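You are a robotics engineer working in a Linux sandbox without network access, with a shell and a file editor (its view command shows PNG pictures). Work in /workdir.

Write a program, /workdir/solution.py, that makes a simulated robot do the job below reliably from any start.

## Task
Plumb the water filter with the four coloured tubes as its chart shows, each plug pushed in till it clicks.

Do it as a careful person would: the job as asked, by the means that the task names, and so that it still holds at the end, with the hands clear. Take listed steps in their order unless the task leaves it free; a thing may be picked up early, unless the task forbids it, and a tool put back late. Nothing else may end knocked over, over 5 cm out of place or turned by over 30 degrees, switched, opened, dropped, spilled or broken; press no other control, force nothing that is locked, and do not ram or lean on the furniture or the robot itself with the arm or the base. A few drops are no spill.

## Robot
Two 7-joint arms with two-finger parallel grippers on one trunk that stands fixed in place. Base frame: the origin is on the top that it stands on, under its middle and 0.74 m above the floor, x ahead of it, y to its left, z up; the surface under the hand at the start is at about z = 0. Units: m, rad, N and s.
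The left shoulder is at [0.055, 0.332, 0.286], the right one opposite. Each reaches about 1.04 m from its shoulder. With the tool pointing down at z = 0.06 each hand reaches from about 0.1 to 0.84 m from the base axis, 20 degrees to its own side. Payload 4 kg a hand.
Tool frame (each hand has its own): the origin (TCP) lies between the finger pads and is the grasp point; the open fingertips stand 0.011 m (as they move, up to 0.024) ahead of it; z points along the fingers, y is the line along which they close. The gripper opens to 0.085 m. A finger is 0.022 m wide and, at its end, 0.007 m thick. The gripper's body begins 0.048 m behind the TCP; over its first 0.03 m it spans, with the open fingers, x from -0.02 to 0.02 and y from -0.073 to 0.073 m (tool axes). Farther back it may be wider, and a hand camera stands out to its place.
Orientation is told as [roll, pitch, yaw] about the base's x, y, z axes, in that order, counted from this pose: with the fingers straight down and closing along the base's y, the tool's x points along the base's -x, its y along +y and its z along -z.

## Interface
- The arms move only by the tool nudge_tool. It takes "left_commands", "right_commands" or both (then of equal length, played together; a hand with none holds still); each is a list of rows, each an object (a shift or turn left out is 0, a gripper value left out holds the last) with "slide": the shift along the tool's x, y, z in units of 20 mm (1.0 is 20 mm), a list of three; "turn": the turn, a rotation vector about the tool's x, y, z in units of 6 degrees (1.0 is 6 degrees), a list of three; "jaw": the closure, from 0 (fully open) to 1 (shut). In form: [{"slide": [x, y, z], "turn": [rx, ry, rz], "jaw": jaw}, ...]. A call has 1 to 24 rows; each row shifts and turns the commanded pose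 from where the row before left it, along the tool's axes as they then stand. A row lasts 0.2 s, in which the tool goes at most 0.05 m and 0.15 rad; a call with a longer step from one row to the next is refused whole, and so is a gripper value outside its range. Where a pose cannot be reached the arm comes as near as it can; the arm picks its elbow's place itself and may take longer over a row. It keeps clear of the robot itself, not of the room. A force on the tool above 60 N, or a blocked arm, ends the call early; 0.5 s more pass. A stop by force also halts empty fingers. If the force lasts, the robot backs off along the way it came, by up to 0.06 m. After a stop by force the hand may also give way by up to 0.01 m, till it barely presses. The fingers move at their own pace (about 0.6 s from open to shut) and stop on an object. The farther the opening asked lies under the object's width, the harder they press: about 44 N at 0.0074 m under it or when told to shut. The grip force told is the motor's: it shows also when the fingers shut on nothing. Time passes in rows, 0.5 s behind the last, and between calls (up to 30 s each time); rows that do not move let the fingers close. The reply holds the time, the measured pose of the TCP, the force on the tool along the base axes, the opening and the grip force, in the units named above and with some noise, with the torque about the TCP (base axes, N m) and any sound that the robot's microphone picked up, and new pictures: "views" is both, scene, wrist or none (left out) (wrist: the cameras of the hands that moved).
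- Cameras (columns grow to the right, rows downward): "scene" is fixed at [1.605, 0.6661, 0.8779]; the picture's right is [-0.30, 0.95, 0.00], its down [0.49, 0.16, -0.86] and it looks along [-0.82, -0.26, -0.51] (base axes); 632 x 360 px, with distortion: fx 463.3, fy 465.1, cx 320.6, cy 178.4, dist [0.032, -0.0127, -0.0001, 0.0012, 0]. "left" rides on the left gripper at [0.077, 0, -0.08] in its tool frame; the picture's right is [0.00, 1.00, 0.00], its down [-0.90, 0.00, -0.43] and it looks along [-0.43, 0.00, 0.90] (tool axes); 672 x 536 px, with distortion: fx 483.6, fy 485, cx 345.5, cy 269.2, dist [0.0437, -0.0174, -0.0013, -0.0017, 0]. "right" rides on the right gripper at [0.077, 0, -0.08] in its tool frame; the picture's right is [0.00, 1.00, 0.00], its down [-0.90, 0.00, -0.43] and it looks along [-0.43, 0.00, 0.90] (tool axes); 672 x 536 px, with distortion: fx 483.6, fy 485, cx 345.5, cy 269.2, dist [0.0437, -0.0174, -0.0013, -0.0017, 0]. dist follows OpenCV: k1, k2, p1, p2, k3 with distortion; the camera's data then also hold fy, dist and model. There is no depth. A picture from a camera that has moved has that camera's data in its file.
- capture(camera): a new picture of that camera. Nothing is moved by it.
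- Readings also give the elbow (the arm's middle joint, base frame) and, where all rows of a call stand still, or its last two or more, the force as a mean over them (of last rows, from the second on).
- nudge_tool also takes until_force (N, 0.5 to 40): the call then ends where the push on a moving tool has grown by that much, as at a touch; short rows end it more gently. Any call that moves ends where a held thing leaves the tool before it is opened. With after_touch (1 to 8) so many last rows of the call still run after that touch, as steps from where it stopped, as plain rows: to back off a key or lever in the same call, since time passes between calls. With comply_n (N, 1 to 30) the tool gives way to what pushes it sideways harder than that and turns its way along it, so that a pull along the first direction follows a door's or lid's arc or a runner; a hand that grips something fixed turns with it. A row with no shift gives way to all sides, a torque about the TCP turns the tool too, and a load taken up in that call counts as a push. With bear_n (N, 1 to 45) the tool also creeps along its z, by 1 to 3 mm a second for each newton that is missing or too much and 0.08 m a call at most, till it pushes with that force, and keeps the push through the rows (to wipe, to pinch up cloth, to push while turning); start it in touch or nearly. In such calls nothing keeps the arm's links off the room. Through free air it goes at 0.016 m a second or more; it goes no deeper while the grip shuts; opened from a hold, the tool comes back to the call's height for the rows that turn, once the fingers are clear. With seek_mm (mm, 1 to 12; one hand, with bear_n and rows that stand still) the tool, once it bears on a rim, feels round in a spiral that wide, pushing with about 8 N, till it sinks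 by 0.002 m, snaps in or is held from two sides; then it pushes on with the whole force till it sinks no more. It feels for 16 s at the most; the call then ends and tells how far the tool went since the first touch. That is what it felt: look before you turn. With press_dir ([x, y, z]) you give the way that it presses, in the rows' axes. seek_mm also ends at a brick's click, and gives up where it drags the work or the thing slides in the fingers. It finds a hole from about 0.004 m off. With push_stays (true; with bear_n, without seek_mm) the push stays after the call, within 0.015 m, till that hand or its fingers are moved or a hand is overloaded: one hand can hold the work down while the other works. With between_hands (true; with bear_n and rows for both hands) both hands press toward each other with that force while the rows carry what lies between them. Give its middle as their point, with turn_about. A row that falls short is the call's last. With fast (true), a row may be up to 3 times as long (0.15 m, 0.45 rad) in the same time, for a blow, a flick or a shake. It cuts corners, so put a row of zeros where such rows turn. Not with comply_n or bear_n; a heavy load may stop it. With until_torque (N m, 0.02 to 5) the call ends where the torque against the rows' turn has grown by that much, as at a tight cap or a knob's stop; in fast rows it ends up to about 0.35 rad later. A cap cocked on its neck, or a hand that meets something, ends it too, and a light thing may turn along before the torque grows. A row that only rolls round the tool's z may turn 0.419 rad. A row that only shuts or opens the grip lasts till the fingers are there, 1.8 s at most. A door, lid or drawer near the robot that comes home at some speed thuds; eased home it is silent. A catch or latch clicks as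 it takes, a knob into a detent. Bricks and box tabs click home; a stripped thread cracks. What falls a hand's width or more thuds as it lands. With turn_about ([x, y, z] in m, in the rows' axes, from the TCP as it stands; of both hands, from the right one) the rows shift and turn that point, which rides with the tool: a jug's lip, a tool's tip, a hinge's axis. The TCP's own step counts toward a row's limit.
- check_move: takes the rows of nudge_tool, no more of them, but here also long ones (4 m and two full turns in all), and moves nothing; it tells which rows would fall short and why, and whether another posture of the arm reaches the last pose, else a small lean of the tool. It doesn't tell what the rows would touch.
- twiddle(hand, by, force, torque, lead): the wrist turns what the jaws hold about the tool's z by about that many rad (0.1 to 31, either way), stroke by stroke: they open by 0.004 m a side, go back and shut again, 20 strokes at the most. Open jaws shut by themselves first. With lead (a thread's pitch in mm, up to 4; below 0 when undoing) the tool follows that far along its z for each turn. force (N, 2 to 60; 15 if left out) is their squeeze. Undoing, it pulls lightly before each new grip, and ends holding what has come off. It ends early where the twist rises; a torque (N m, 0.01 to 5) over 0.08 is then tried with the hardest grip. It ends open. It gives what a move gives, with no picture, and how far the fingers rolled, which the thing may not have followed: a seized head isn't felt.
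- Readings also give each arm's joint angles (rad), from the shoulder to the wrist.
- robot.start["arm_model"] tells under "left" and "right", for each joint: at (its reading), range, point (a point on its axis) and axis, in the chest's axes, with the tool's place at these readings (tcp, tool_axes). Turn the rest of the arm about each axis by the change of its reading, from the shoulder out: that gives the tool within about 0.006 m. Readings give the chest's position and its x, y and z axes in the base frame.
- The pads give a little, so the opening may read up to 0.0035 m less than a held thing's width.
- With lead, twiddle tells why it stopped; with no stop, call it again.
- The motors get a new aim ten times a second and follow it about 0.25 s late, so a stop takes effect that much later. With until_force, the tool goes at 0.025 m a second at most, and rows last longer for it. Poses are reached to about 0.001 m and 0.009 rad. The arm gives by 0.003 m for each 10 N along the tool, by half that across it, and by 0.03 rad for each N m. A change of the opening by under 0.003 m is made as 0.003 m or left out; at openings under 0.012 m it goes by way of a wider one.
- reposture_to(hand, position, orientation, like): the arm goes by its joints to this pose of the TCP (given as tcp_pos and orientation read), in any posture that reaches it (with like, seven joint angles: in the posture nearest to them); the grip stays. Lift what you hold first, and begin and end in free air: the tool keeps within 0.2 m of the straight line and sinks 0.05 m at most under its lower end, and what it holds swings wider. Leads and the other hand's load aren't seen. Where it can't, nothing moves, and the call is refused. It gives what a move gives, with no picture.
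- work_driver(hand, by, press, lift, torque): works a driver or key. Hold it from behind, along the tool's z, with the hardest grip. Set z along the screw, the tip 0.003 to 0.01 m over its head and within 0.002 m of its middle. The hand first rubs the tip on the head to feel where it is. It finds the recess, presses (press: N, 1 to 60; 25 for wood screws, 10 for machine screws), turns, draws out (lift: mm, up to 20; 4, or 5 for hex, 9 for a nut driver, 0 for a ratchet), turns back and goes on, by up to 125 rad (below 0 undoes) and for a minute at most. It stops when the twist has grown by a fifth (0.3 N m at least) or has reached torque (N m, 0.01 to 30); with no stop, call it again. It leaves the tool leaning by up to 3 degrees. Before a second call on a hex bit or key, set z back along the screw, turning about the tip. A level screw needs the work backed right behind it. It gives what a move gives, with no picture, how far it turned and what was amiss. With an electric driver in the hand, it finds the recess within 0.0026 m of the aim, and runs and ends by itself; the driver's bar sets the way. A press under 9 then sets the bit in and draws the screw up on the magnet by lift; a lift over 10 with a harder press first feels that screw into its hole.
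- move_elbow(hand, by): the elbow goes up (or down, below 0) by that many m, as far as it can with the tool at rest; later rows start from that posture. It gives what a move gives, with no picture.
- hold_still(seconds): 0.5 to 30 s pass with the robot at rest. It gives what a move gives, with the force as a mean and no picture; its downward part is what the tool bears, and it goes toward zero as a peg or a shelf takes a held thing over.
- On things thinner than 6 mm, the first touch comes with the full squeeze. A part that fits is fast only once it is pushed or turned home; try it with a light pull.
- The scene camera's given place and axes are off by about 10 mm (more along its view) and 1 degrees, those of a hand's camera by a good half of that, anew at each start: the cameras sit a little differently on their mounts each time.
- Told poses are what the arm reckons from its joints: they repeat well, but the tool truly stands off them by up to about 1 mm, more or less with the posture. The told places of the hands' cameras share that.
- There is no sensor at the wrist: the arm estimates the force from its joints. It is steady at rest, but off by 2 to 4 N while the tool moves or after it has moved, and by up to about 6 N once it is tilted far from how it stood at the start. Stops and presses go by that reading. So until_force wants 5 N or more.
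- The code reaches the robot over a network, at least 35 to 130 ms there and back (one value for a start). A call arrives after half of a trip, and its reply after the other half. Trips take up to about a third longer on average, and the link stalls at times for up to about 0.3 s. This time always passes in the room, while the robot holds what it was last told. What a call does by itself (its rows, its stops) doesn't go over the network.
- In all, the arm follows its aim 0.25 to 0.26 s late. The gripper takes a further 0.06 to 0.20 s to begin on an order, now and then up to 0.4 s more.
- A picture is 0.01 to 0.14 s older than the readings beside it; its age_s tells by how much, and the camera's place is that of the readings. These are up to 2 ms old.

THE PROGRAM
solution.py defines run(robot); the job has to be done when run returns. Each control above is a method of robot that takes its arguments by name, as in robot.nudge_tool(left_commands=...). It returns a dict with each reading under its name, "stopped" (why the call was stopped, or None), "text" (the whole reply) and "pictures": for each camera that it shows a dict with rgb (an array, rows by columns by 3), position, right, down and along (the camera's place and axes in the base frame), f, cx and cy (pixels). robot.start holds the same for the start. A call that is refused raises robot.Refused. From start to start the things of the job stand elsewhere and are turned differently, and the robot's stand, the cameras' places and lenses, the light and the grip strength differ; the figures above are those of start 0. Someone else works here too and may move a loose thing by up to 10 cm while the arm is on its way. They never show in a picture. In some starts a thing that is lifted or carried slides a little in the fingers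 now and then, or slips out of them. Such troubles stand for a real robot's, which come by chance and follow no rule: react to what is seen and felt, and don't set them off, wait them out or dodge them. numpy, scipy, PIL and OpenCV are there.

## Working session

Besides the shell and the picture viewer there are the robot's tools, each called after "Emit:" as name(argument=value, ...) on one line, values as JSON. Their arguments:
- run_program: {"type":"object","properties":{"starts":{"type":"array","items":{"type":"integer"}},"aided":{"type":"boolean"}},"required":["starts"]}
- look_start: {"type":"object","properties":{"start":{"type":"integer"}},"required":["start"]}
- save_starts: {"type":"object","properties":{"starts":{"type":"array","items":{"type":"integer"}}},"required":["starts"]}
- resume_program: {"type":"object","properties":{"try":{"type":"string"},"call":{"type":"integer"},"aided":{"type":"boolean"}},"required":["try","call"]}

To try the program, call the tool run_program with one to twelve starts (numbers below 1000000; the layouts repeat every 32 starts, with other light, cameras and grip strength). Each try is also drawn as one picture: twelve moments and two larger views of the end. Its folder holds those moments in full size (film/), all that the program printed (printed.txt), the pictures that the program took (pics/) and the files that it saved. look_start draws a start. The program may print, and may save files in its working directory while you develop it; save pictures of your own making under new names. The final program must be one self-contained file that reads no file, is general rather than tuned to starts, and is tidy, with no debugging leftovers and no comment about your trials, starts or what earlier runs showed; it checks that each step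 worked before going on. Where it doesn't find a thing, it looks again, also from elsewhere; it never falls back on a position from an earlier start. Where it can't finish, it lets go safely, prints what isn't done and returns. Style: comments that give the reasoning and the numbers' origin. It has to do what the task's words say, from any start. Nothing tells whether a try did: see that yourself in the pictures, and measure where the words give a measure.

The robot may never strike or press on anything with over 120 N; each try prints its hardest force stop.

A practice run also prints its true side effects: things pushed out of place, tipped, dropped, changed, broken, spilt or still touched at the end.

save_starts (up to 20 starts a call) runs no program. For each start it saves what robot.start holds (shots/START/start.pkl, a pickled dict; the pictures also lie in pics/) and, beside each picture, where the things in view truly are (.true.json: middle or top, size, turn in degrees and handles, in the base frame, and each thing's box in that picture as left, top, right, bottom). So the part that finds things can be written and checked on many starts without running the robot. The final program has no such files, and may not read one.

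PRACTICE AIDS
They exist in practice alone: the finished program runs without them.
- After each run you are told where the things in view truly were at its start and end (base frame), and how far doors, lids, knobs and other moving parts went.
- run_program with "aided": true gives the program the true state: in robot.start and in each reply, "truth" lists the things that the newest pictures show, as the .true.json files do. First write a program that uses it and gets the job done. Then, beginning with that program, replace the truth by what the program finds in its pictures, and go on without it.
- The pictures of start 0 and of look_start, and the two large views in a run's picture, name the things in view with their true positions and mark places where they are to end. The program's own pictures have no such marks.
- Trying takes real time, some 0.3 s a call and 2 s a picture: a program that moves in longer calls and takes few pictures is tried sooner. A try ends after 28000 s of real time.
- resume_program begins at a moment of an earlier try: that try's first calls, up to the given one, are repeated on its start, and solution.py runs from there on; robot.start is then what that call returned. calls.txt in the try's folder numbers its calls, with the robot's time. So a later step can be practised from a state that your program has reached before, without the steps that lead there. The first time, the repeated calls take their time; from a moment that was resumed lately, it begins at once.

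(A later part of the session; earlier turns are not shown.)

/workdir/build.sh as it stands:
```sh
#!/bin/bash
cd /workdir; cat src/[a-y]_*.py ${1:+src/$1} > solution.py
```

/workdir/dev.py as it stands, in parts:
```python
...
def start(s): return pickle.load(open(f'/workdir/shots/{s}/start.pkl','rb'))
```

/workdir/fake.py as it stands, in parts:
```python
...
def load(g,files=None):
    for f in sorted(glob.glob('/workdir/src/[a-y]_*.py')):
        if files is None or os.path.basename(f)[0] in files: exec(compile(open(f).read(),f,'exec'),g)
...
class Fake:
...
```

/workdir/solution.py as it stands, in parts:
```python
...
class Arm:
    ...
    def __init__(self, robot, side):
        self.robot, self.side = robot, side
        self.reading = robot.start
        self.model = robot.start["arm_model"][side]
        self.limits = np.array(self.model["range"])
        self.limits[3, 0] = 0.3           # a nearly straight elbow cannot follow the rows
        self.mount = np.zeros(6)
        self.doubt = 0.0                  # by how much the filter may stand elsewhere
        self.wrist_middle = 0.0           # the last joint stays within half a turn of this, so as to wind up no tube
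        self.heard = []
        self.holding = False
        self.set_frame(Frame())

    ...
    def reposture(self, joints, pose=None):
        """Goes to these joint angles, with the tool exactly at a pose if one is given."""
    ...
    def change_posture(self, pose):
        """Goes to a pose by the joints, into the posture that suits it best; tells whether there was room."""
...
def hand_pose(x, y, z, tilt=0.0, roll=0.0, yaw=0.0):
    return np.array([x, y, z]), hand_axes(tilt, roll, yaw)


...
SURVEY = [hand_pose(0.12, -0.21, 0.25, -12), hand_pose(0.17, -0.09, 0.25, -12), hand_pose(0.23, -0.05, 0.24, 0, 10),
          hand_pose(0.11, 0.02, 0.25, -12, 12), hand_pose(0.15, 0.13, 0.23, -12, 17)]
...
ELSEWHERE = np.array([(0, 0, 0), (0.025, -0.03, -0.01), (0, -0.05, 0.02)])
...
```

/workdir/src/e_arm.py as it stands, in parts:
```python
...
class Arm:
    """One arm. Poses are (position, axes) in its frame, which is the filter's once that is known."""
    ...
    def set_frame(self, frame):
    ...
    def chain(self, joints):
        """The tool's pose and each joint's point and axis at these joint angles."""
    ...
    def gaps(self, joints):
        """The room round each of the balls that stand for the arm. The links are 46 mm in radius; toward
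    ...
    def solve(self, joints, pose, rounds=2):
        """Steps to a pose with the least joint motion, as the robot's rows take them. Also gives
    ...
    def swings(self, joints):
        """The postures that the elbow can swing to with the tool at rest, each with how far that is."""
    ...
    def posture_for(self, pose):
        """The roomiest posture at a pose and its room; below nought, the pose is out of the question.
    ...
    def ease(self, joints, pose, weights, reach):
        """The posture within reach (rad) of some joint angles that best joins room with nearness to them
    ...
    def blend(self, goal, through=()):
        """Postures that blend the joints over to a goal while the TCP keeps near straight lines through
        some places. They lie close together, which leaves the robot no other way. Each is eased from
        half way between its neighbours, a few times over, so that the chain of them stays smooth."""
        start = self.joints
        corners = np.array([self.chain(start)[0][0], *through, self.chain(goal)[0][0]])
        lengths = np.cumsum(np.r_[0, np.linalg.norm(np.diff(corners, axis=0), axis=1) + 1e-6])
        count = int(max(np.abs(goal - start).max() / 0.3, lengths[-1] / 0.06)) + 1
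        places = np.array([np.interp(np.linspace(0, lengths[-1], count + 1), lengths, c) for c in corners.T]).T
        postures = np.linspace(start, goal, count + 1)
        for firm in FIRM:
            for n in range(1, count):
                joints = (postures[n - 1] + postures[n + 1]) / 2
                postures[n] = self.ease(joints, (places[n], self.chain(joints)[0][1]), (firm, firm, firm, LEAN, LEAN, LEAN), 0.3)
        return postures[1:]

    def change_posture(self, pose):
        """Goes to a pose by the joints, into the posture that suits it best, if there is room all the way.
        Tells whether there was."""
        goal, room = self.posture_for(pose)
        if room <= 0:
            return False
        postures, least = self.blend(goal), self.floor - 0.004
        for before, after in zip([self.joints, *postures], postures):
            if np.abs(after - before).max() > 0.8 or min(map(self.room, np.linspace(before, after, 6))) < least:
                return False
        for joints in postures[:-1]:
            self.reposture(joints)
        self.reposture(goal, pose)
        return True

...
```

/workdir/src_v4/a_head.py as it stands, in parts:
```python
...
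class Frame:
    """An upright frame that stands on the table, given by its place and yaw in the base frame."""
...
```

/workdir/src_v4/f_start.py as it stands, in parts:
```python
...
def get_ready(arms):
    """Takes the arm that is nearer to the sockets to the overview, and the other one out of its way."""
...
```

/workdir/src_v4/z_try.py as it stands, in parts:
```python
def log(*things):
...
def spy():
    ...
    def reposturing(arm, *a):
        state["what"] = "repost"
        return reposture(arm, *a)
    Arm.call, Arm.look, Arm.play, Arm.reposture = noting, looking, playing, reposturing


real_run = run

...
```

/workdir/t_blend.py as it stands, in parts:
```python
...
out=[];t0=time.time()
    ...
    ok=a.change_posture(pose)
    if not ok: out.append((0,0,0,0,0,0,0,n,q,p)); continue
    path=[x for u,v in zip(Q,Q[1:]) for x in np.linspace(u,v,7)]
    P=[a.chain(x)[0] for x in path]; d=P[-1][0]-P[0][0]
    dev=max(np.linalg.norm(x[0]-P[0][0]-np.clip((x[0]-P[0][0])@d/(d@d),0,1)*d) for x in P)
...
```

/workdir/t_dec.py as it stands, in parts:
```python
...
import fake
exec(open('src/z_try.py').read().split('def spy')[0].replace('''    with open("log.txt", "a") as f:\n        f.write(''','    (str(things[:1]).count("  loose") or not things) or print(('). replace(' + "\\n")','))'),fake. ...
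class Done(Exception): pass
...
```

```bash
cd /workdir && python - <<'E'
s=open('t_blend.py').read()
s=s.replace("if not ok: out.append((0,0,0,0,0,0,0,n,q,p)); continue","""if not ok:
        g,room=a.posture_for(pose); B=[q,*a.blend(g)] if room>0 else [q,q]
        out.append((0,0,0,0,0,0,0,n,q,p,'goal',g,'%.3f'%room,'jump %.2f'%np.abs(np.diff(B,axis=0)).max(),'room %.3f'%min(a.room(x) for u,v in zip(B,B[1:]) for x in np.linspace(u,v,6)))); continue""")
open('t_blend.py','w').write(s)
E
(FIRM="(20,20,20,20,20,20)" python t_blend.py askew 200 v > /tmp/o1 &  FIRM="(20,20,20,20)" LEAN=1 python t_blend.py askew 200 v > /tmp/o2; wait; cat /tmp/o1 /tmp/o2)
```

```text
165 of 185 1.10s each
jump median 0.343 worst [0.761 0.759 0.758 0.606 0.534 0.528 0.528 0.522]
gap median 0.020 worst [0.007 0.008 0.015 0.016 0.016 0.016 0.016 0.016]
dev median 0.007 worst [0.077 0.071 0.062 0.033 0.03  0.029 0.025 0.025]
dip median 0.000 worst [-0.012 -0.01  -0.009 -0.009 -0.008 -0.008 -0.007 -0.006]
tilt median 44.765 worst [50.654 50.643 50.184 50.013 49.986 49.968 49.87  49.844]
steps median 9.000 worst [10 10 10 10 10 10 10 10]
186 [ 2.24 -0.44  2.88  2.28  0.32 -0.27 -2.  ] [ 83.4  66.9 151.1] goal [-0.454  0.437  0.167  1.662  0.263  0.814 -1.948] 0.134 jump 0.80 room 0.036
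104 [-1.44  0.55 -1.79  2.08 -2.53 -1.46  0.19] [ 119.7 -209.5  249.4] goal [-0.465  0.107  0.086  2.003  0.22   1.091 -1.911] 0.124 jump 0.96 room 0.002
104 [-1.45  0.74 -1.64  1.86 -2.3  -1.6   0.42] [169.7 -90.2 250.3] goal [ 0.005 -0.149  0.047  2.143  0.167  1.294 -2.371] 0.089 jump 0.98 room 0.002
108 [ 2.17 -0.91  2.61  1.31  0.11  0.95 -1.78] [ 34.5 148.   98.1] goal [-0.452  0.432  0.167  1.671  0.265  0.81  -1.95 ] 0.134 jump 0.86 room 0.030
117 [ 2.17 -0.58  2.83  2.16  0.34 -0.39 -2.  ] [ 78.6 139.9 151.7] goal [-0.458  0.43   0.167  1.672  0.265  0.81  -1.949] 0.134 jump 0.85 room 0.049
186 [ 1.85 -0.61  2.4   2.12  0.31  0.13 -1.98] [ 61.1  45.9 124.7] goal [-0.454  0.437  0.167  1.662  0.263  0.814 -1.948] 0.134 jump 0.81 room 0.063
253 [ 1.89 -0.56  2.47  2.19  0.42 -0.02 -2.08] [ 62.7  52.7 131. ] goal [-0.433  0.492  0.16   1.533  0.249  0.893 -1.955] 0.109 jump 0.84 room 0.070
108 [ 2.03 -0.6   2.65  2.1   0.21 -0.23 -1.83] [ 80.5 141.  150.8] goal [-0.452  0.432  0.167  1.671  0.265  0.81  -1.95 ] 0.134 jump 0.84 room 0.074
125 [ 1.96 -0.78  2.35  1.81  0.31  0.68 -2.01] [34.3 27.8 96.5] goal [-0.457  0.429  0.167  1.676  0.265  0.807 -1.945] 0.134 jump 0.80 room 0.039
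117 [ 1.89 -0.91  2.25  1.53  0.71  1.06 -1.97] [155.6  98.6  94.3] goal [-0.433  0.492  0.16   1.532  0.249  0.896 -1.959] 0.109 jump 0.86 room 0.082
104 [-1.42  0.88 -1.77  1.86 -2.22 -1.74  0.29] [169.1 -90.6 250.7] goal [ 0.005 -0.149  0.047  2.143  0.167  1.294 -2.371] 0.089 jump 0.99 room 0.002
117 [ 1.79 -0.83  2.27  1.86  0.56  0.25 -2.12] [ 55.4 143.1 125.4] goal [-0.458  0.43   0.167  1.672  0.265  0.81  -1.949] 0.134 jump 0.86 room 0.066
104 [-1.42  0.87 -1.76  1.86 -2.23 -1.73  0.3 ] [169.1 -90.  250. ] goal [-0.113 -0.026  0.063  2.108  0.187  1.187 -2.26 ] 0.086 jump 0.92 room 0.002
104 [-1.34  0.72 -1.91  2.09 -2.45 -1.6  -0.02] [ 119.7 -210.   250.1] goal [-0.376  0.043  0.075  1.966  0.208  1.209 -1.985] 0.134 jump 0.97 room 0.002
104 [-1.44  0.56 -1.81  2.08 -2.52 -1.47  0.17] [ 119.4 -209.9  250. ] goal [-0.376  0.043  0.075  1.966  0.208  1.209 -1.985] 0.134 jump 0.97 room 0.002
125 [ 1.88 -0.57  2.46  2.19  0.4  -0.02 -2.05] [ 63.   53.6 129.5] goal [-0.457  0.429  0.167  1.676  0.265  0.807 -1.945] 0.134 jump 0.81 room 0.063
104 [-1.46  0.73 -1.62  1.86 -2.31 -1.58  0.44] [171.3 -89.6 249.5] goal [-0.113 -0.026  0.063  2.108  0.187  1.187 -2.26 ] 0.086 jump 0.93 room 0.002
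253 [ 1.95 -0.78  2.34  1.8   0.32  0.68 -2.03] [34.  27.4 97.4] goal [-0.433  0.492  0.16   1.533  0.249  0.893 -1.955] 0.109 jump 0.84 room 0.040
108 [ 1.83 -0.8   2.35  1.82  0.22  0.27 -1.83] [ 58.1 144.1 124.7] goal [-0.428  0.494  0.16   1.53   0.249  0.896 -1.959] 0.109 jump 0.89 room 0.070
117 [ 2.04 -0.99  2.31  1.33  0.42  0.97 -1.99] [ 32.9 146.1  98.9] goal [-0.433  0.492  0.16   1.532  0.249  0.896 -1.959] 0.109 jump 0.90 room 0.025
(1, np.float64(0.32300479269542726), np.float64(0.08643178575625518), np.float64(0.0016772599682129666), np.float64(0.0), np.float64(21.10001183071189), 7)
166 of 185 0.75s each
jump median 0.373 worst [0.791 0.77  0.77  0.769 0.585 0.54  0.539 0.532]
gap median 0.020 worst [0.007 0.008 0.015 0.015 0.015 0.016 0.016 0.016]
dev median 0.008 worst [0.102 0.078 0.073 0.063 0.035 0.032 0.032 0.029]
dip median 0.000 worst [-0.013 -0.011 -0.01  -0.01  -0.01  -0.009 -0.009 -0.008]
tilt median 44.926 worst [51.578 50.911 50.855 50.789 50.556 50.46  50.426 50.248]
steps median 9.000 worst [10 10 10 10 10 10 10 10]
104 [-1.44  0.55 -1.79  2.08 -2.53 -1.46  0.19] [ 119.7 -209.5  249.4] goal [-0.465  0.107  0.086  2.003  0.22   1.091 -1.911] 0.124 jump 0.96 room 0.002
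104 [-1.45  0.74 -1.64  1.86 -2.3  -1.6   0.42] [169.7 -90.2 250.3] goal [ 0.005 -0.149  0.047  2.143  0.167  1.294 -2.371] 0.089 jump 0.99 room 0.002
108 [ 2.17 -0.91  2.61  1.31  0.11  0.95 -1.78] [ 34.5 148.   98.1] goal [-0.452  0.432  0.167  1.671  0.265  0.81  -1.95 ] 0.134 jump 0.85 room 0.030
117 [ 2.17 -0.58  2.83  2.16  0.34 -0.39 -2.  ] [ 78.6 139.9 151.7] goal [-0.458  0.43   0.167  1.672  0.265  0.81  -1.949] 0.134 jump 0.85 room 0.049
186 [ 1.85 -0.61  2.4   2.12  0.31  0.13 -1.98] [ 61.1  45.9 124.7] goal [-0.454  0.437  0.167  1.662  0.263  0.814 -1.948] 0.134 jump 0.80 room 0.062
253 [ 1.89 -0.56  2.47  2.19  0.42 -0.02 -2.08] [ 62.7  52.7 131. ] goal [-0.433  0.492  0.16   1.533  0.249  0.893 -1.955] 0.109 jump 0.83 room 0.070
108 [ 2.03 -0.6   2.65  2.1   0.21 -0.23 -1.83] [ 80.5 141.  150.8] goal [-0.452  0.432  0.167  1.671  0.265  0.81  -1.95 ] 0.134 jump 0.83 room 0.073
125 [ 1.96 -0.78  2.35  1.81  0.31  0.68 -2.01] [34.3 27.8 96.5] goal [-0.457  0.429  0.167  1.676  0.265  0.807 -1.945] 0.134 jump 0.81 room 0.039
117 [ 1.89 -0.91  2.25  1.53  0.71  1.06 -1.97] [155.6  98.6  94.3] goal [-0.433  0.492  0.16   1.532  0.249  0.896 -1.959] 0.109 jump 0.85 room 0.081
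104 [-1.42  0.88 -1.77  1.86 -2.22 -1.74  0.29] [169.1 -90.6 250.7] goal [ 0.005 -0.149  0.047  2.143  0.167  1.294 -2.371] 0.089 jump 1.00 room 0.002
117 [ 1.79 -0.83  2.27  1.86  0.56  0.25 -2.12] [ 55.4 143.1 125.4] goal [-0.458  0.43   0.167  1.672  0.265  0.81  -1.949] 0.134 jump 0.87 room 0.066
104 [-1.42  0.87 -1.76  1.86 -2.23 -1.73  0.3 ] [169.1 -90.  250. ] goal [-0.113 -0.026  0.063  2.108  0.187  1.187 -2.26 ] 0.086 jump 0.92 room 0.002
104 [-1.34  0.72 -1.91  2.09 -2.45 -1.6  -0.02] [ 119.7 -210.   250.1] goal [-0.376  0.043  0.075  1.966  0.208  1.209 -1.985] 0.134 jump 0.98 room 0.002
104 [-1.44  0.56 -1.81  2.08 -2.52 -1.47  0.17] [ 119.4 -209.9  250. ] goal [-0.376  0.043  0.075  1.966  0.208  1.209 -1.985] 0.134 jump 0.98 room 0.002
125 [ 1.88 -0.57  2.46  2.19  0.4  -0.02 -2.05] [ 63.   53.6 129.5] goal [-0.457  0.429  0.167  1.676  0.265  0.807 -1.945] 0.134 jump 0.80 room 0.062
104 [-1.46  0.73 -1.62  1.86 -2.31 -1.58  0.44] [171.3 -89.6 249.5] goal [-0.113 -0.026  0.063  2.108  0.187  1.187 -2.26 ] 0.086 jump 0.93 room 0.002
253 [ 1.95 -0.78  2.34  1.8   0.32  0.68 -2.03] [34.  27.4 97.4] goal [-0.433  0.492  0.16   1.533  0.249  0.893 -1.955] 0.109 jump 0.84 room 0.040
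108 [ 1.83 -0.8   2.35  1.82  0.22  0.27 -1.83] [ 58.1 144.1 124.7] goal [-0.428  0.494  0.16   1.53   0.249  0.896 -1.959] 0.109 jump 0.89 room 0.070
117 [ 2.04 -0.99  2.31  1.33  0.42  0.97 -1.99] [ 32.9 146.1  98.9] goal [-0.433  0.492  0.16   1.532  0.249  0.896 -1.959] 0.109 jump 0.90 room 0.025
(1, np.float64(0.3228698493698422), np.float64(0.08643178575625518), np.float64(0.0016767306655563565), np.float64(0.0), np.float64(21.10001183071189), 7)
```

```bash
cd /workdir && python - <<'E'
p='src/e_arm.py'; s=open(p).read()
s=s.replace('''        for firm in FIRM:
            for n in range(1, count):
                joints = (postures[n - 1] + postures[n + 1]) / 2
                postures[n] = self.ease(joints, (places[n], self.chain(joints)[0][1]), (firm, firm, firm, LEAN, LEAN, LEAN), 0.3)
''','''        for _, n in itertools.product(range(5), range(1, count)):
            # The hand may lean as it likes; its height counts double, to keep it over the tubes.
            postures[n] = self.ease((postures[n - 1] + postures[n + 1]) / 2, (places[n], np.eye(3)),
                                    (20, 20, 40, 0, 0, 0), 0.3)
''')
s=s.replace("np.abs(after - before).max() > 0.8 or min(map(self.room, np.linspace(before, after, 6))) < least","np.abs(after - before).max() > 1.1 or min(map(self.room, np.linspace(before, after, 8))) < least")
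open(p,'w').write(s)
E
cat > t_swing.py <<'E'
from fake import *
import types
C=pickle.load(open('cases.pkl','rb')); out=[]
for n,fr,q,p in C[::2]:
    st=start(n%32); a=Arm(types.SimpleNamespace(start=st),'left' if fr[1]>0 else 'right'); a.set_frame(Frame(*fr))
    P=a.chain(q)[0]; S=a.swings(q); worst=(0,0,0,0,0)
    prev=q
    for far,post in S[1:]:
        if far<0.16: prev=q
        W=[q]+[a.solve(q+sh*(post-q),P,4)[0] for sh in np.linspace(0,1,int(far/0.5)+2)[1:]]
        dev=max(np.linalg.norm(a.chain(x)[0][0]-P[0]) for u,v in zip(W,W[1:]) for x in np.linspace(u,v,5))
        worst=np.maximum(worst,(np.abs(post-prev).max(),np.linalg.norm(a.chain(post)[0][0]-P[0]),np.abs(np.diff(W,axis=0)).max(),dev,far)); prev=post
    out.append(worst)
out=np.array(out)
for k,name in enumerate(('step','off','jump','dev','far')): print(name,np.median(out[:,k]).round(4),np.sort(out[:,k])[::-1][:8].round(4))
E
(python t_blend.py askew 200 v > /tmp/o1 &  python t_swing.py > /tmp/o2;  python t_blend.py plain 100 v >> /tmp/o2; wait; cat /tmp/o1 /tmp/o2)
```

```text
185 of 185 0.91s each
jump median 0.364 worst [0.995 0.981 0.975 0.973 0.957 0.933 0.927 0.927]
gap median 0.020 worst [0.007 0.008 0.014 0.015 0.015 0.015 0.015 0.016]
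dev median 0.008 worst [0.132 0.131 0.127 0.127 0.115 0.11  0.108 0.108]
dip median 0.000 worst [-0.004 -0.004 -0.004 -0.004 -0.004 -0.004 -0.004 -0.004]
tilt median 45.211 worst [50.852 50.799 50.671 50.604 50.239 50.048 50.025 50.019]
steps median 9.000 worst [11 10 10 10 10 10 10 10]
(1, np.float64(0.33665218503995087), np.float64(0.08643178575625518), np.float64(0.0021839899921136507), np.float64(0.0), np.float64(21.10001183071189), 7)
step 0.0999 [0.113 0.112 0.112 0.112 0.112 0.111 0.111 0.111]
off 0.0 [0. 0. 0. 0. 0. 0. 0. 0.]
jump 0.3113 [0.52  0.47  0.464 0.457 0.443 0.441 0.437 0.433]
dev 0.0042 [0.01  0.008 0.008 0.008 0.007 0.007 0.007 0.007]
far 2.25 [3. 3. 3. 3. 3. 3. 3. 3.]
101 of 101 0.39s each
jump median 0.281 worst [0.394 0.388 0.387 0.359 0.339 0.338 0.335 0.333]
gap median 0.031 worst [0.006 0.009 0.011 0.012 0.015 0.015 0.015 0.015]
dev median 0.002 worst [0.019 0.01  0.007 0.007 0.006 0.005 0.005 0.005]
dip median 0.000 worst [0. 0. 0. 0. 0. 0. 0. 0.]
tilt median 20.706 worst [69.665 50.428 48.762 43.859 41.445 37.47  36.073 35.775]
steps median 5.000 worst [13 11  9  8  8  8  8  8]
(1, np.float64(0.33923144926750104), np.float64(0.10797886797542852), np.float64(0.0019135439427183782), np.float64(0.0), np.float64(21.10001183071189), 7)
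```

```bash
cd /workdir && sed -i 's/^    tips=\[x/    if dev>0.1 and os.environ.get("SHOW"): print(n,*[(a.chain(x)[0][0]*1000).round().astype(int) for x in Q]); print("   ",q,Q[-1])\n&/' t_blend.py && (SHOW=1 python t_blend.py askew 100 > /tmp/o1 & python t_open.py 0.009 > /tmp/o2; wait; cat /tmp/o1 /tmp/o2)
```

```text
108 [ 38 149  99] [ 53 144 113] [ 68 139 126] [ 83 133 139] [ 99 127 153] [116 117 168] [161  30 210] [150  18 223] [160 102 207] [175 100 220]
    [ 2.17 -0.91  2.61  1.31  0.11  0.95 -1.78] [-0.452  0.432  0.167  1.671  0.265  0.81  -1.95 ]
186 [ 63  46 123] [ 77  53 135] [ 91  59 147] [107  62 161] [141   4 198] [137  12 207] [147  83 196] [161  94 208] [175 100 220]
    [ 1.85 -0.61  2.4   2.12  0.31  0.13 -1.98] [-0.454  0.437  0.167  1.662  0.263  0.814 -1.948]
253 [ 64  54 132] [ 74  64 144] [ 85  73 157] [ 99  77 170] [132  17 208] [123  32 216] [129 108 206] [139 121 218] [150 130 230]
    [ 1.89 -0.56  2.47  2.19  0.42 -0.02 -2.08] [-0.433  0.492  0.16   1.533  0.249  0.893 -1.955]
108 [ 80 142 151] [ 90 138 159] [101 133 167] [112 128 174] [124 118 183] [156  39 216] [145  35 222] [154 106 206] [165 105 212] [175 100 220]
    [ 2.03 -0.6   2.65  2.1   0.21 -0.23 -1.83] [-0.452  0.432  0.167  1.671  0.265  0.81  -1.95 ]
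125 [34 24 96] [ 49  33 109] [ 65  41 123] [ 81  49 137] [ 99  54 152] [137  -1 191] [133   2 204] [144  80 193] [159  92 206] [175 100 220]
    [ 1.96 -0.78  2.35  1.81  0.31  0.68 -2.01] [-0.457  0.429  0.167  1.676  0.265  0.807 -1.945]
117 [157  98  95] [156 102 112] [155 106 129] [155 110 146] [156 108 164] [182  19 213] [155  30 225] [151 123 214] [150 130 230]
    [ 1.89 -0.91  2.25  1.53  0.71  1.06 -1.97] [-0.433  0.492  0.16   1.532  0.249  0.896 -1.959]
101 of 101 1.27s each
jump median 0.378 worst [0.995 0.981 0.957 0.908 0.907 0.88  0.874 0.872]
gap median 0.020 worst [0.007 0.008 0.014 0.015 0.015 0.016 0.016 0.016]
dev median 0.010 worst [0.131 0.115 0.11  0.107 0.105 0.101 0.1   0.099]
dip median 0.000 worst [-0.004 -0.004 -0.004 -0.004 -0.004 -0.003 -0.003 -0.003]
tilt median 44.750 worst [50.671 50.239 50.025 50.019 49.836 49.817 49.734 49.611]
steps median 9.000 worst [11 10 10 10 10 10 10 10]
(1, np.float64(0.33665218503995087), np.float64(0.08643178575625518), np.float64(0.0021839899921136507), np.float64(0.0), np.float64(21.10001183071189), 7)
60 [-0.09 -0.16  0.46] shelf 0.039 0.027 board 0.007 0.007 tilt 3 24 swing 0.8 2.9s
119 [-0.12 -0.25  0.46] shelf 0.057 0.027 board 0.027 0.021 tilt 6 24 swing 1.6 3.1s
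1023 [-0.05 -0.24  0.54] shelf 0.009 0.008 board 0.026 0.026 tilt 13 16 swing 0.9 1.9s
1029 [-0.1  -0.16  0.48] shelf 0.032 0.029 board 0.017 0.016 tilt 6 24 swing 0.8 2.4s
6 [-0.05 -0.33  0.49] shelf 0.022 0.022 board 0.056 0.056 tilt 2 10 swing 0.8 1.9s
15 [-0.07 -0.33  0.48] shelf 0.020 0.020 board 0.057 0.057 tilt 2 11 swing 0.6 1.9s
17 [-0.07 -0.33  0.49] shelf 0.016 0.016 board 0.058 0.057 tilt 1 11 swing 0.7 2.0s
18 [-0.13 -0.25  0.52] shelf 0.016 0.016 board 0.052 0.022 tilt 7 24 swing 1.2 3.3s
19 [-0.13 -0.25  0.52] shelf 0.015 0.015 board 0.055 0.022 tilt 8 24 swing 1.2 3.2s
23 [-0.08 -0.33  0.5 ] shelf 0.009 0.009 board 0.063 0.063 tilt 5 11 swing 0.7 2.0s
27 [-0.04 -0.33  0.51] shelf 0.017 0.017 board 0.063 0.063 tilt 5 10 swing 0.7 2.3s
32 [-0.05 -0.33  0.52] shelf 0.008 0.008 board 0.066 0.066 tilt 3 10 swing 0.5 2.1s

91 [-0.16 -0.09  0.46] shelf 0.015 0.015 board 0.005 0.002 tilt 7 30 swing 0.7 3.4s
1037 [-0.18  0.04  0.46] shelf -0.002 -0.002 board 0.023 0.014 tilt 10 28 swing 0.9 3.2s
63 [-0.1  -0.16  0.48] shelf 0.030 0.030 board 0.010 0.009 tilt 3 27 swing 2.5 3.6s
59 [-0.1  -0.16  0.46] shelf 0.038 0.038 board 0.007 0.007 tilt 2 28 swing 2.4 3.7s
126 [-0.1  -0.16  0.46] shelf 0.038 0.038 board 0.007 0.007 tilt 2 28 swing 2.4 4.1s
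1007 [-0.09 -0.16  0.46] shelf 0.039 0.039 board 0.007 0.007 tilt 2 28 swing 2.5 3.8s
109 [-0.09 -0.25  0.48] shelf 0.072 0.045 board 0.008 0.008 tilt 4 23 swing 1.7 3.2s
1010 [-0.08 -0.25  0.49] shelf 0.038 0.038 board 0.006 0.006 tilt 4 24 swing 1.2 2.8s
77 [-0.09 -0.16  0.46] shelf 0.039 0.039 board 0.007 0.007 tilt 2 28 swing 2.5 3.7s
50 [-0.1  -0.25  0.46] shelf 0.050 0.045 board 0.014 0.014 tilt 4 24 swing 1.3 3.0s
36 [-0.1  -0.25  0.46] shelf 0.067 0.045 board 0.014 0.014 tilt 5 24 swing 1.6 3.4s
2 [-0.09  0.    0.46] shelf 0.087 0.055 board 0.006 0.006 tilt 7 23 swing 0.5 3.1s

30 ['tilt 0', 'tilt 0', 'tilt 0', 'tilt 0', 'tilt 0', 'tilt 10', 'tilt 3', 'tilt 4', 'tilt 4', 'tilt 5', 'tilt 5', 'tilt 6']
```

```bash
cd /workdir && python - <<'E'
p='src/z_try.py'; s=open(p).read()
s=s.replace('''        state["what"] = "repost"
        return reposture(arm, *a)
''','''        state["what"] = "repost"
        before = arm.joints
        reposture(arm, *a)
        if np.abs(arm.joints - a[0]).max() > 0.1 or np.abs(arm.joints - before).max() > 0.7:
            log("JUMP", before, a[0], arm.joints)
''')
open(p,'w').write(s)
E
./build.sh z_try.py && python - <<'E'
import pickle
st=pickle.load(open('/workdir/shots/253/start.pkl','rb'))
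open('/workdir/solution.py','a').write('''

def real_run(robot):
    robot.start.setdefault("arm_model", %r)
    a = Arm(robot, "right"); a.set_frame(Frame(0.50605,-0.48535,3.92966))
    a.wrist_middle = a.posture_for(hand_pose(0.1,0.0,0.1,20))[0][6]
    print(a.change_posture((SURVEY[0][0] + ELSEWHERE[1], SURVEY[0][1])))
    print(open("log.txt").read())
''' % st['arm_model'])
E
```

```text
(no output)
```

Emit:
resume_program(try="045_start253", call=252)

```text
start 253: the program ran to its end; ended at 434 s after 7 calls; force stops 0; side effects: none; picture: runs/050_start253/film.png
truly, at the start (base frame, m): red tube middle [0.401, -0.67, 0.004]; red tube plug middle [0.461, -0.567, 0.008], turned -50.0 degrees; red tube plug middle [0.513, -0.628, 0.008], turned -49.0 degrees; yellow tube middle [0.256, -0.463, 0.004]; yellow tube plug middle [0.299, -0.352, 0.008], turned -41.0 degrees; yellow tube plug middle [0.36, -0.404, 0.008], turned -40.0 degrees; green tube middle [0.519, -0.785, 0.004]; green tube plug middle [0.555, -0.67, 0.008], turned -37.0 degrees; green tube plug middle [0.619, -0.718, 0.008], turned -37.0 degrees; blue tube middle [0.306, -0.563, 0.004]; blue tube plug middle [0.375, -0.465, 0.008], turned -55.0 degrees; blue tube plug middle [0.421, -0.53, 0.008], turned -55.0 degrees
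truly, at the end (base frame, m): red tube middle [0.267, -0.524, 0.004]; red tube plug middle [0.308, -0.378, 0.008], turned -36.0 degrees; red tube plug middle [0.406, -0.594, 0.008], turned -100.0 degrees; yellow tube middle [0.383, -0.523, 0.024]; yellow tube plug middle [0.398, -0.388, 0.04], turned -45.0 degrees; yellow tube plug middle [0.52, -0.509, 0.04], turned -45.0 degrees; green tube middle [0.519, -0.785, 0.004]; green tube plug middle [0.555, -0.67, 0.008], turned -37.0 degrees; green tube plug middle [0.619, -0.718, 0.008], turned -37.0 degrees; blue tube middle [0.551, -0.698, 0.026]; blue tube plug middle [0.604, -0.595, 0.04], turned -46.0 degrees; blue tube plug middle [0.654, -0.643, 0.04], turned -45.0 degrees
True
   . 1 t425 repost p [108.2, -209.9, 114.3] off [5.8, -4.8, 22.1] [2.5, -1.1, 0.4] F [-0.6, -0.2, -1.7] w 0.0336 q [1.35, -0.58, 1.87, 2.48, 0.44, 0.52, -2.18] room 0.005 
   . 2 t426 repost p [115.5, -215.3, 135.9] off [6.8, -5.1, 22.1] [2.9, -2.7, 0.8] F [-0.4, -0.4, -1.3] w 0.0336 q [1.2, -0.48, 1.68, 2.49, 0.37, 0.57, -2.15] room 0.002 
   . 3 t428 repost p [122.7, -220.4, 157.9] off [6.9, -5.2, 22.0] [3.9, -5.1, 0.8] F [-0.9, -0.4, -1.0] w 0.0336 q [0.98, -0.36, 1.39, 2.5, 0.32, 0.63, -2.15] room 0.001 
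   . 4 t429 repost p [127.9, -225.8, 177.3] off [5.3, -5.3, 19.4] [2.8, -5.4, 0.5] F [-1.1, 0.3, 0.0] w 0.0336 q [0.67, -0.26, 1.0, 2.47, 0.26, 0.72, -2.17] room 0.007 
   . 5 t431 repost p [132.8, -230.6, 197.8] off [5.2, -4.9, 20.4] [0.1, -5.8, -0.3] F [-0.7, -0.6, -2.4] w 0.0336 q [0.45, -0.22, 0.69, 2.41, 0.25, 0.86, -2.22] room 0.023 
   . 6 t432 repost p [139.0, -235.1, 218.6] off [5.7, -5.0, 20.6] [-1.5, -5.6, -1.3] F [-1.1, -0.2, 0.0] w 0.0336 q [0.17, -0.17, 0.38, 2.32, 0.22, 1.0, -2.24] room 0.045 
   . 7 t434 repost p [144.7, -240.1, 239.7] off [5.5, -5.2, 20.8] [-2.7, -5.2, -2.2] F [-1.6, -0.1, -2.3] w 0.0336 q [-0.14, -0.11, 0.05, 2.22, 0.19, 1.16, -2.25] room 0.070
```

```bash
cd /workdir && cat > t_open2.py <<'E'
from fake import *
import fake,os
R=pickle.load(open('rough.pkl','rb')); rng=np.random.default_rng(1)
out=[]
for n in sorted(R)[int(sys.argv[1])::2]:
    r=Fake(n); r.st['text']=''; r.st['stopped']=None
    arms=[Arm(r,x) for x in('left','right')]; [a.set_frame(Frame(*R[n])) for a in arms]
    def la(*arms):
        f=Frame(*(r.frame.numbers+0.009*rng.normal(size=3)*(1,1,2)))
        for a in arms: a.set_frame(f); a.doubt=0.01
    fake.look_again=la
    side='left' if r.frame.numbers[1]>0 else 'right'; t=r.f[side]; Q=[t.joints]; old=r.reposture_to
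    def rp(hand,**k):
        o=old(hand,**k)
        if hand==side: Q.append(r.q[hand])
        return o
    r.reposture_to=rp; get_ready(arms)
    path=[q for a,b in zip(Q,Q[1:]) for q in np.linspace(a,b,5) if t.chain(q)[0][0][0]>0.045]
    P=np.array([t.chain(q)[0][0] for q in path])
    out.append((np.abs(np.diff(Q,axis=0)).max(),min(t.gaps(q).min() for q in path),P[:,2].min(),max(np.degrees(np.arccos(-t.chain(q)[0][1][2,2])) for q in path),P[:,0].max(),n))
out=np.array(out)
for k,name,s in((0,'jump',-1),(1,'gap',1),(2,'z',1),(3,'tilt',-1),(4,'x',-1)):
    o=np.argsort(out[:,k]*s)[:5]; print(name,np.median(out[:,k]).round(3),out[o,k],out[o,5].astype(int))
E
(python t_open2.py 0 > /tmp/o1 & python t_open2.py 1 > /tmp/o2; wait; cat /tmp/o1 /tmp/o2); ./build.sh z_try.py
```

```text
jump 0.282 [0.31  0.308 0.303 0.299 0.298] [34 77 36 30 44]
gap 0.017 [0.012 0.012 0.012 0.012 0.012] [1020    6   62 1026  119]
z 0.33 [0.33 0.33 0.33 0.33 0.33] [  16   58  119   97 1034]
tilt 20.0 [22.777 22.306 22.072 22.001 21.772] [  34   77   36   60 1012]
x 0.139 [0.179 0.17  0.16  0.158 0.155] [  48   44   34 1002   65]
jump 0.283 [0.357 0.323 0.306 0.3   0.299] [  39    9 1007   53 1001]
gap 0.015 [0.012 0.012 0.012 0.012 0.012] [ 49  41 224  37  15]
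z 0.33 [0.33 0.33 0.33 0.33 0.33] [1013   53   21   35   13]
tilt 20.0 [27.885 24.968 23.246 22.811 22.36 ] [  39    9 1007 1001   45]
x 0.139 [0.16  0.155 0.153 0.151 0.151] [  23   43 1019 1015   27]
```

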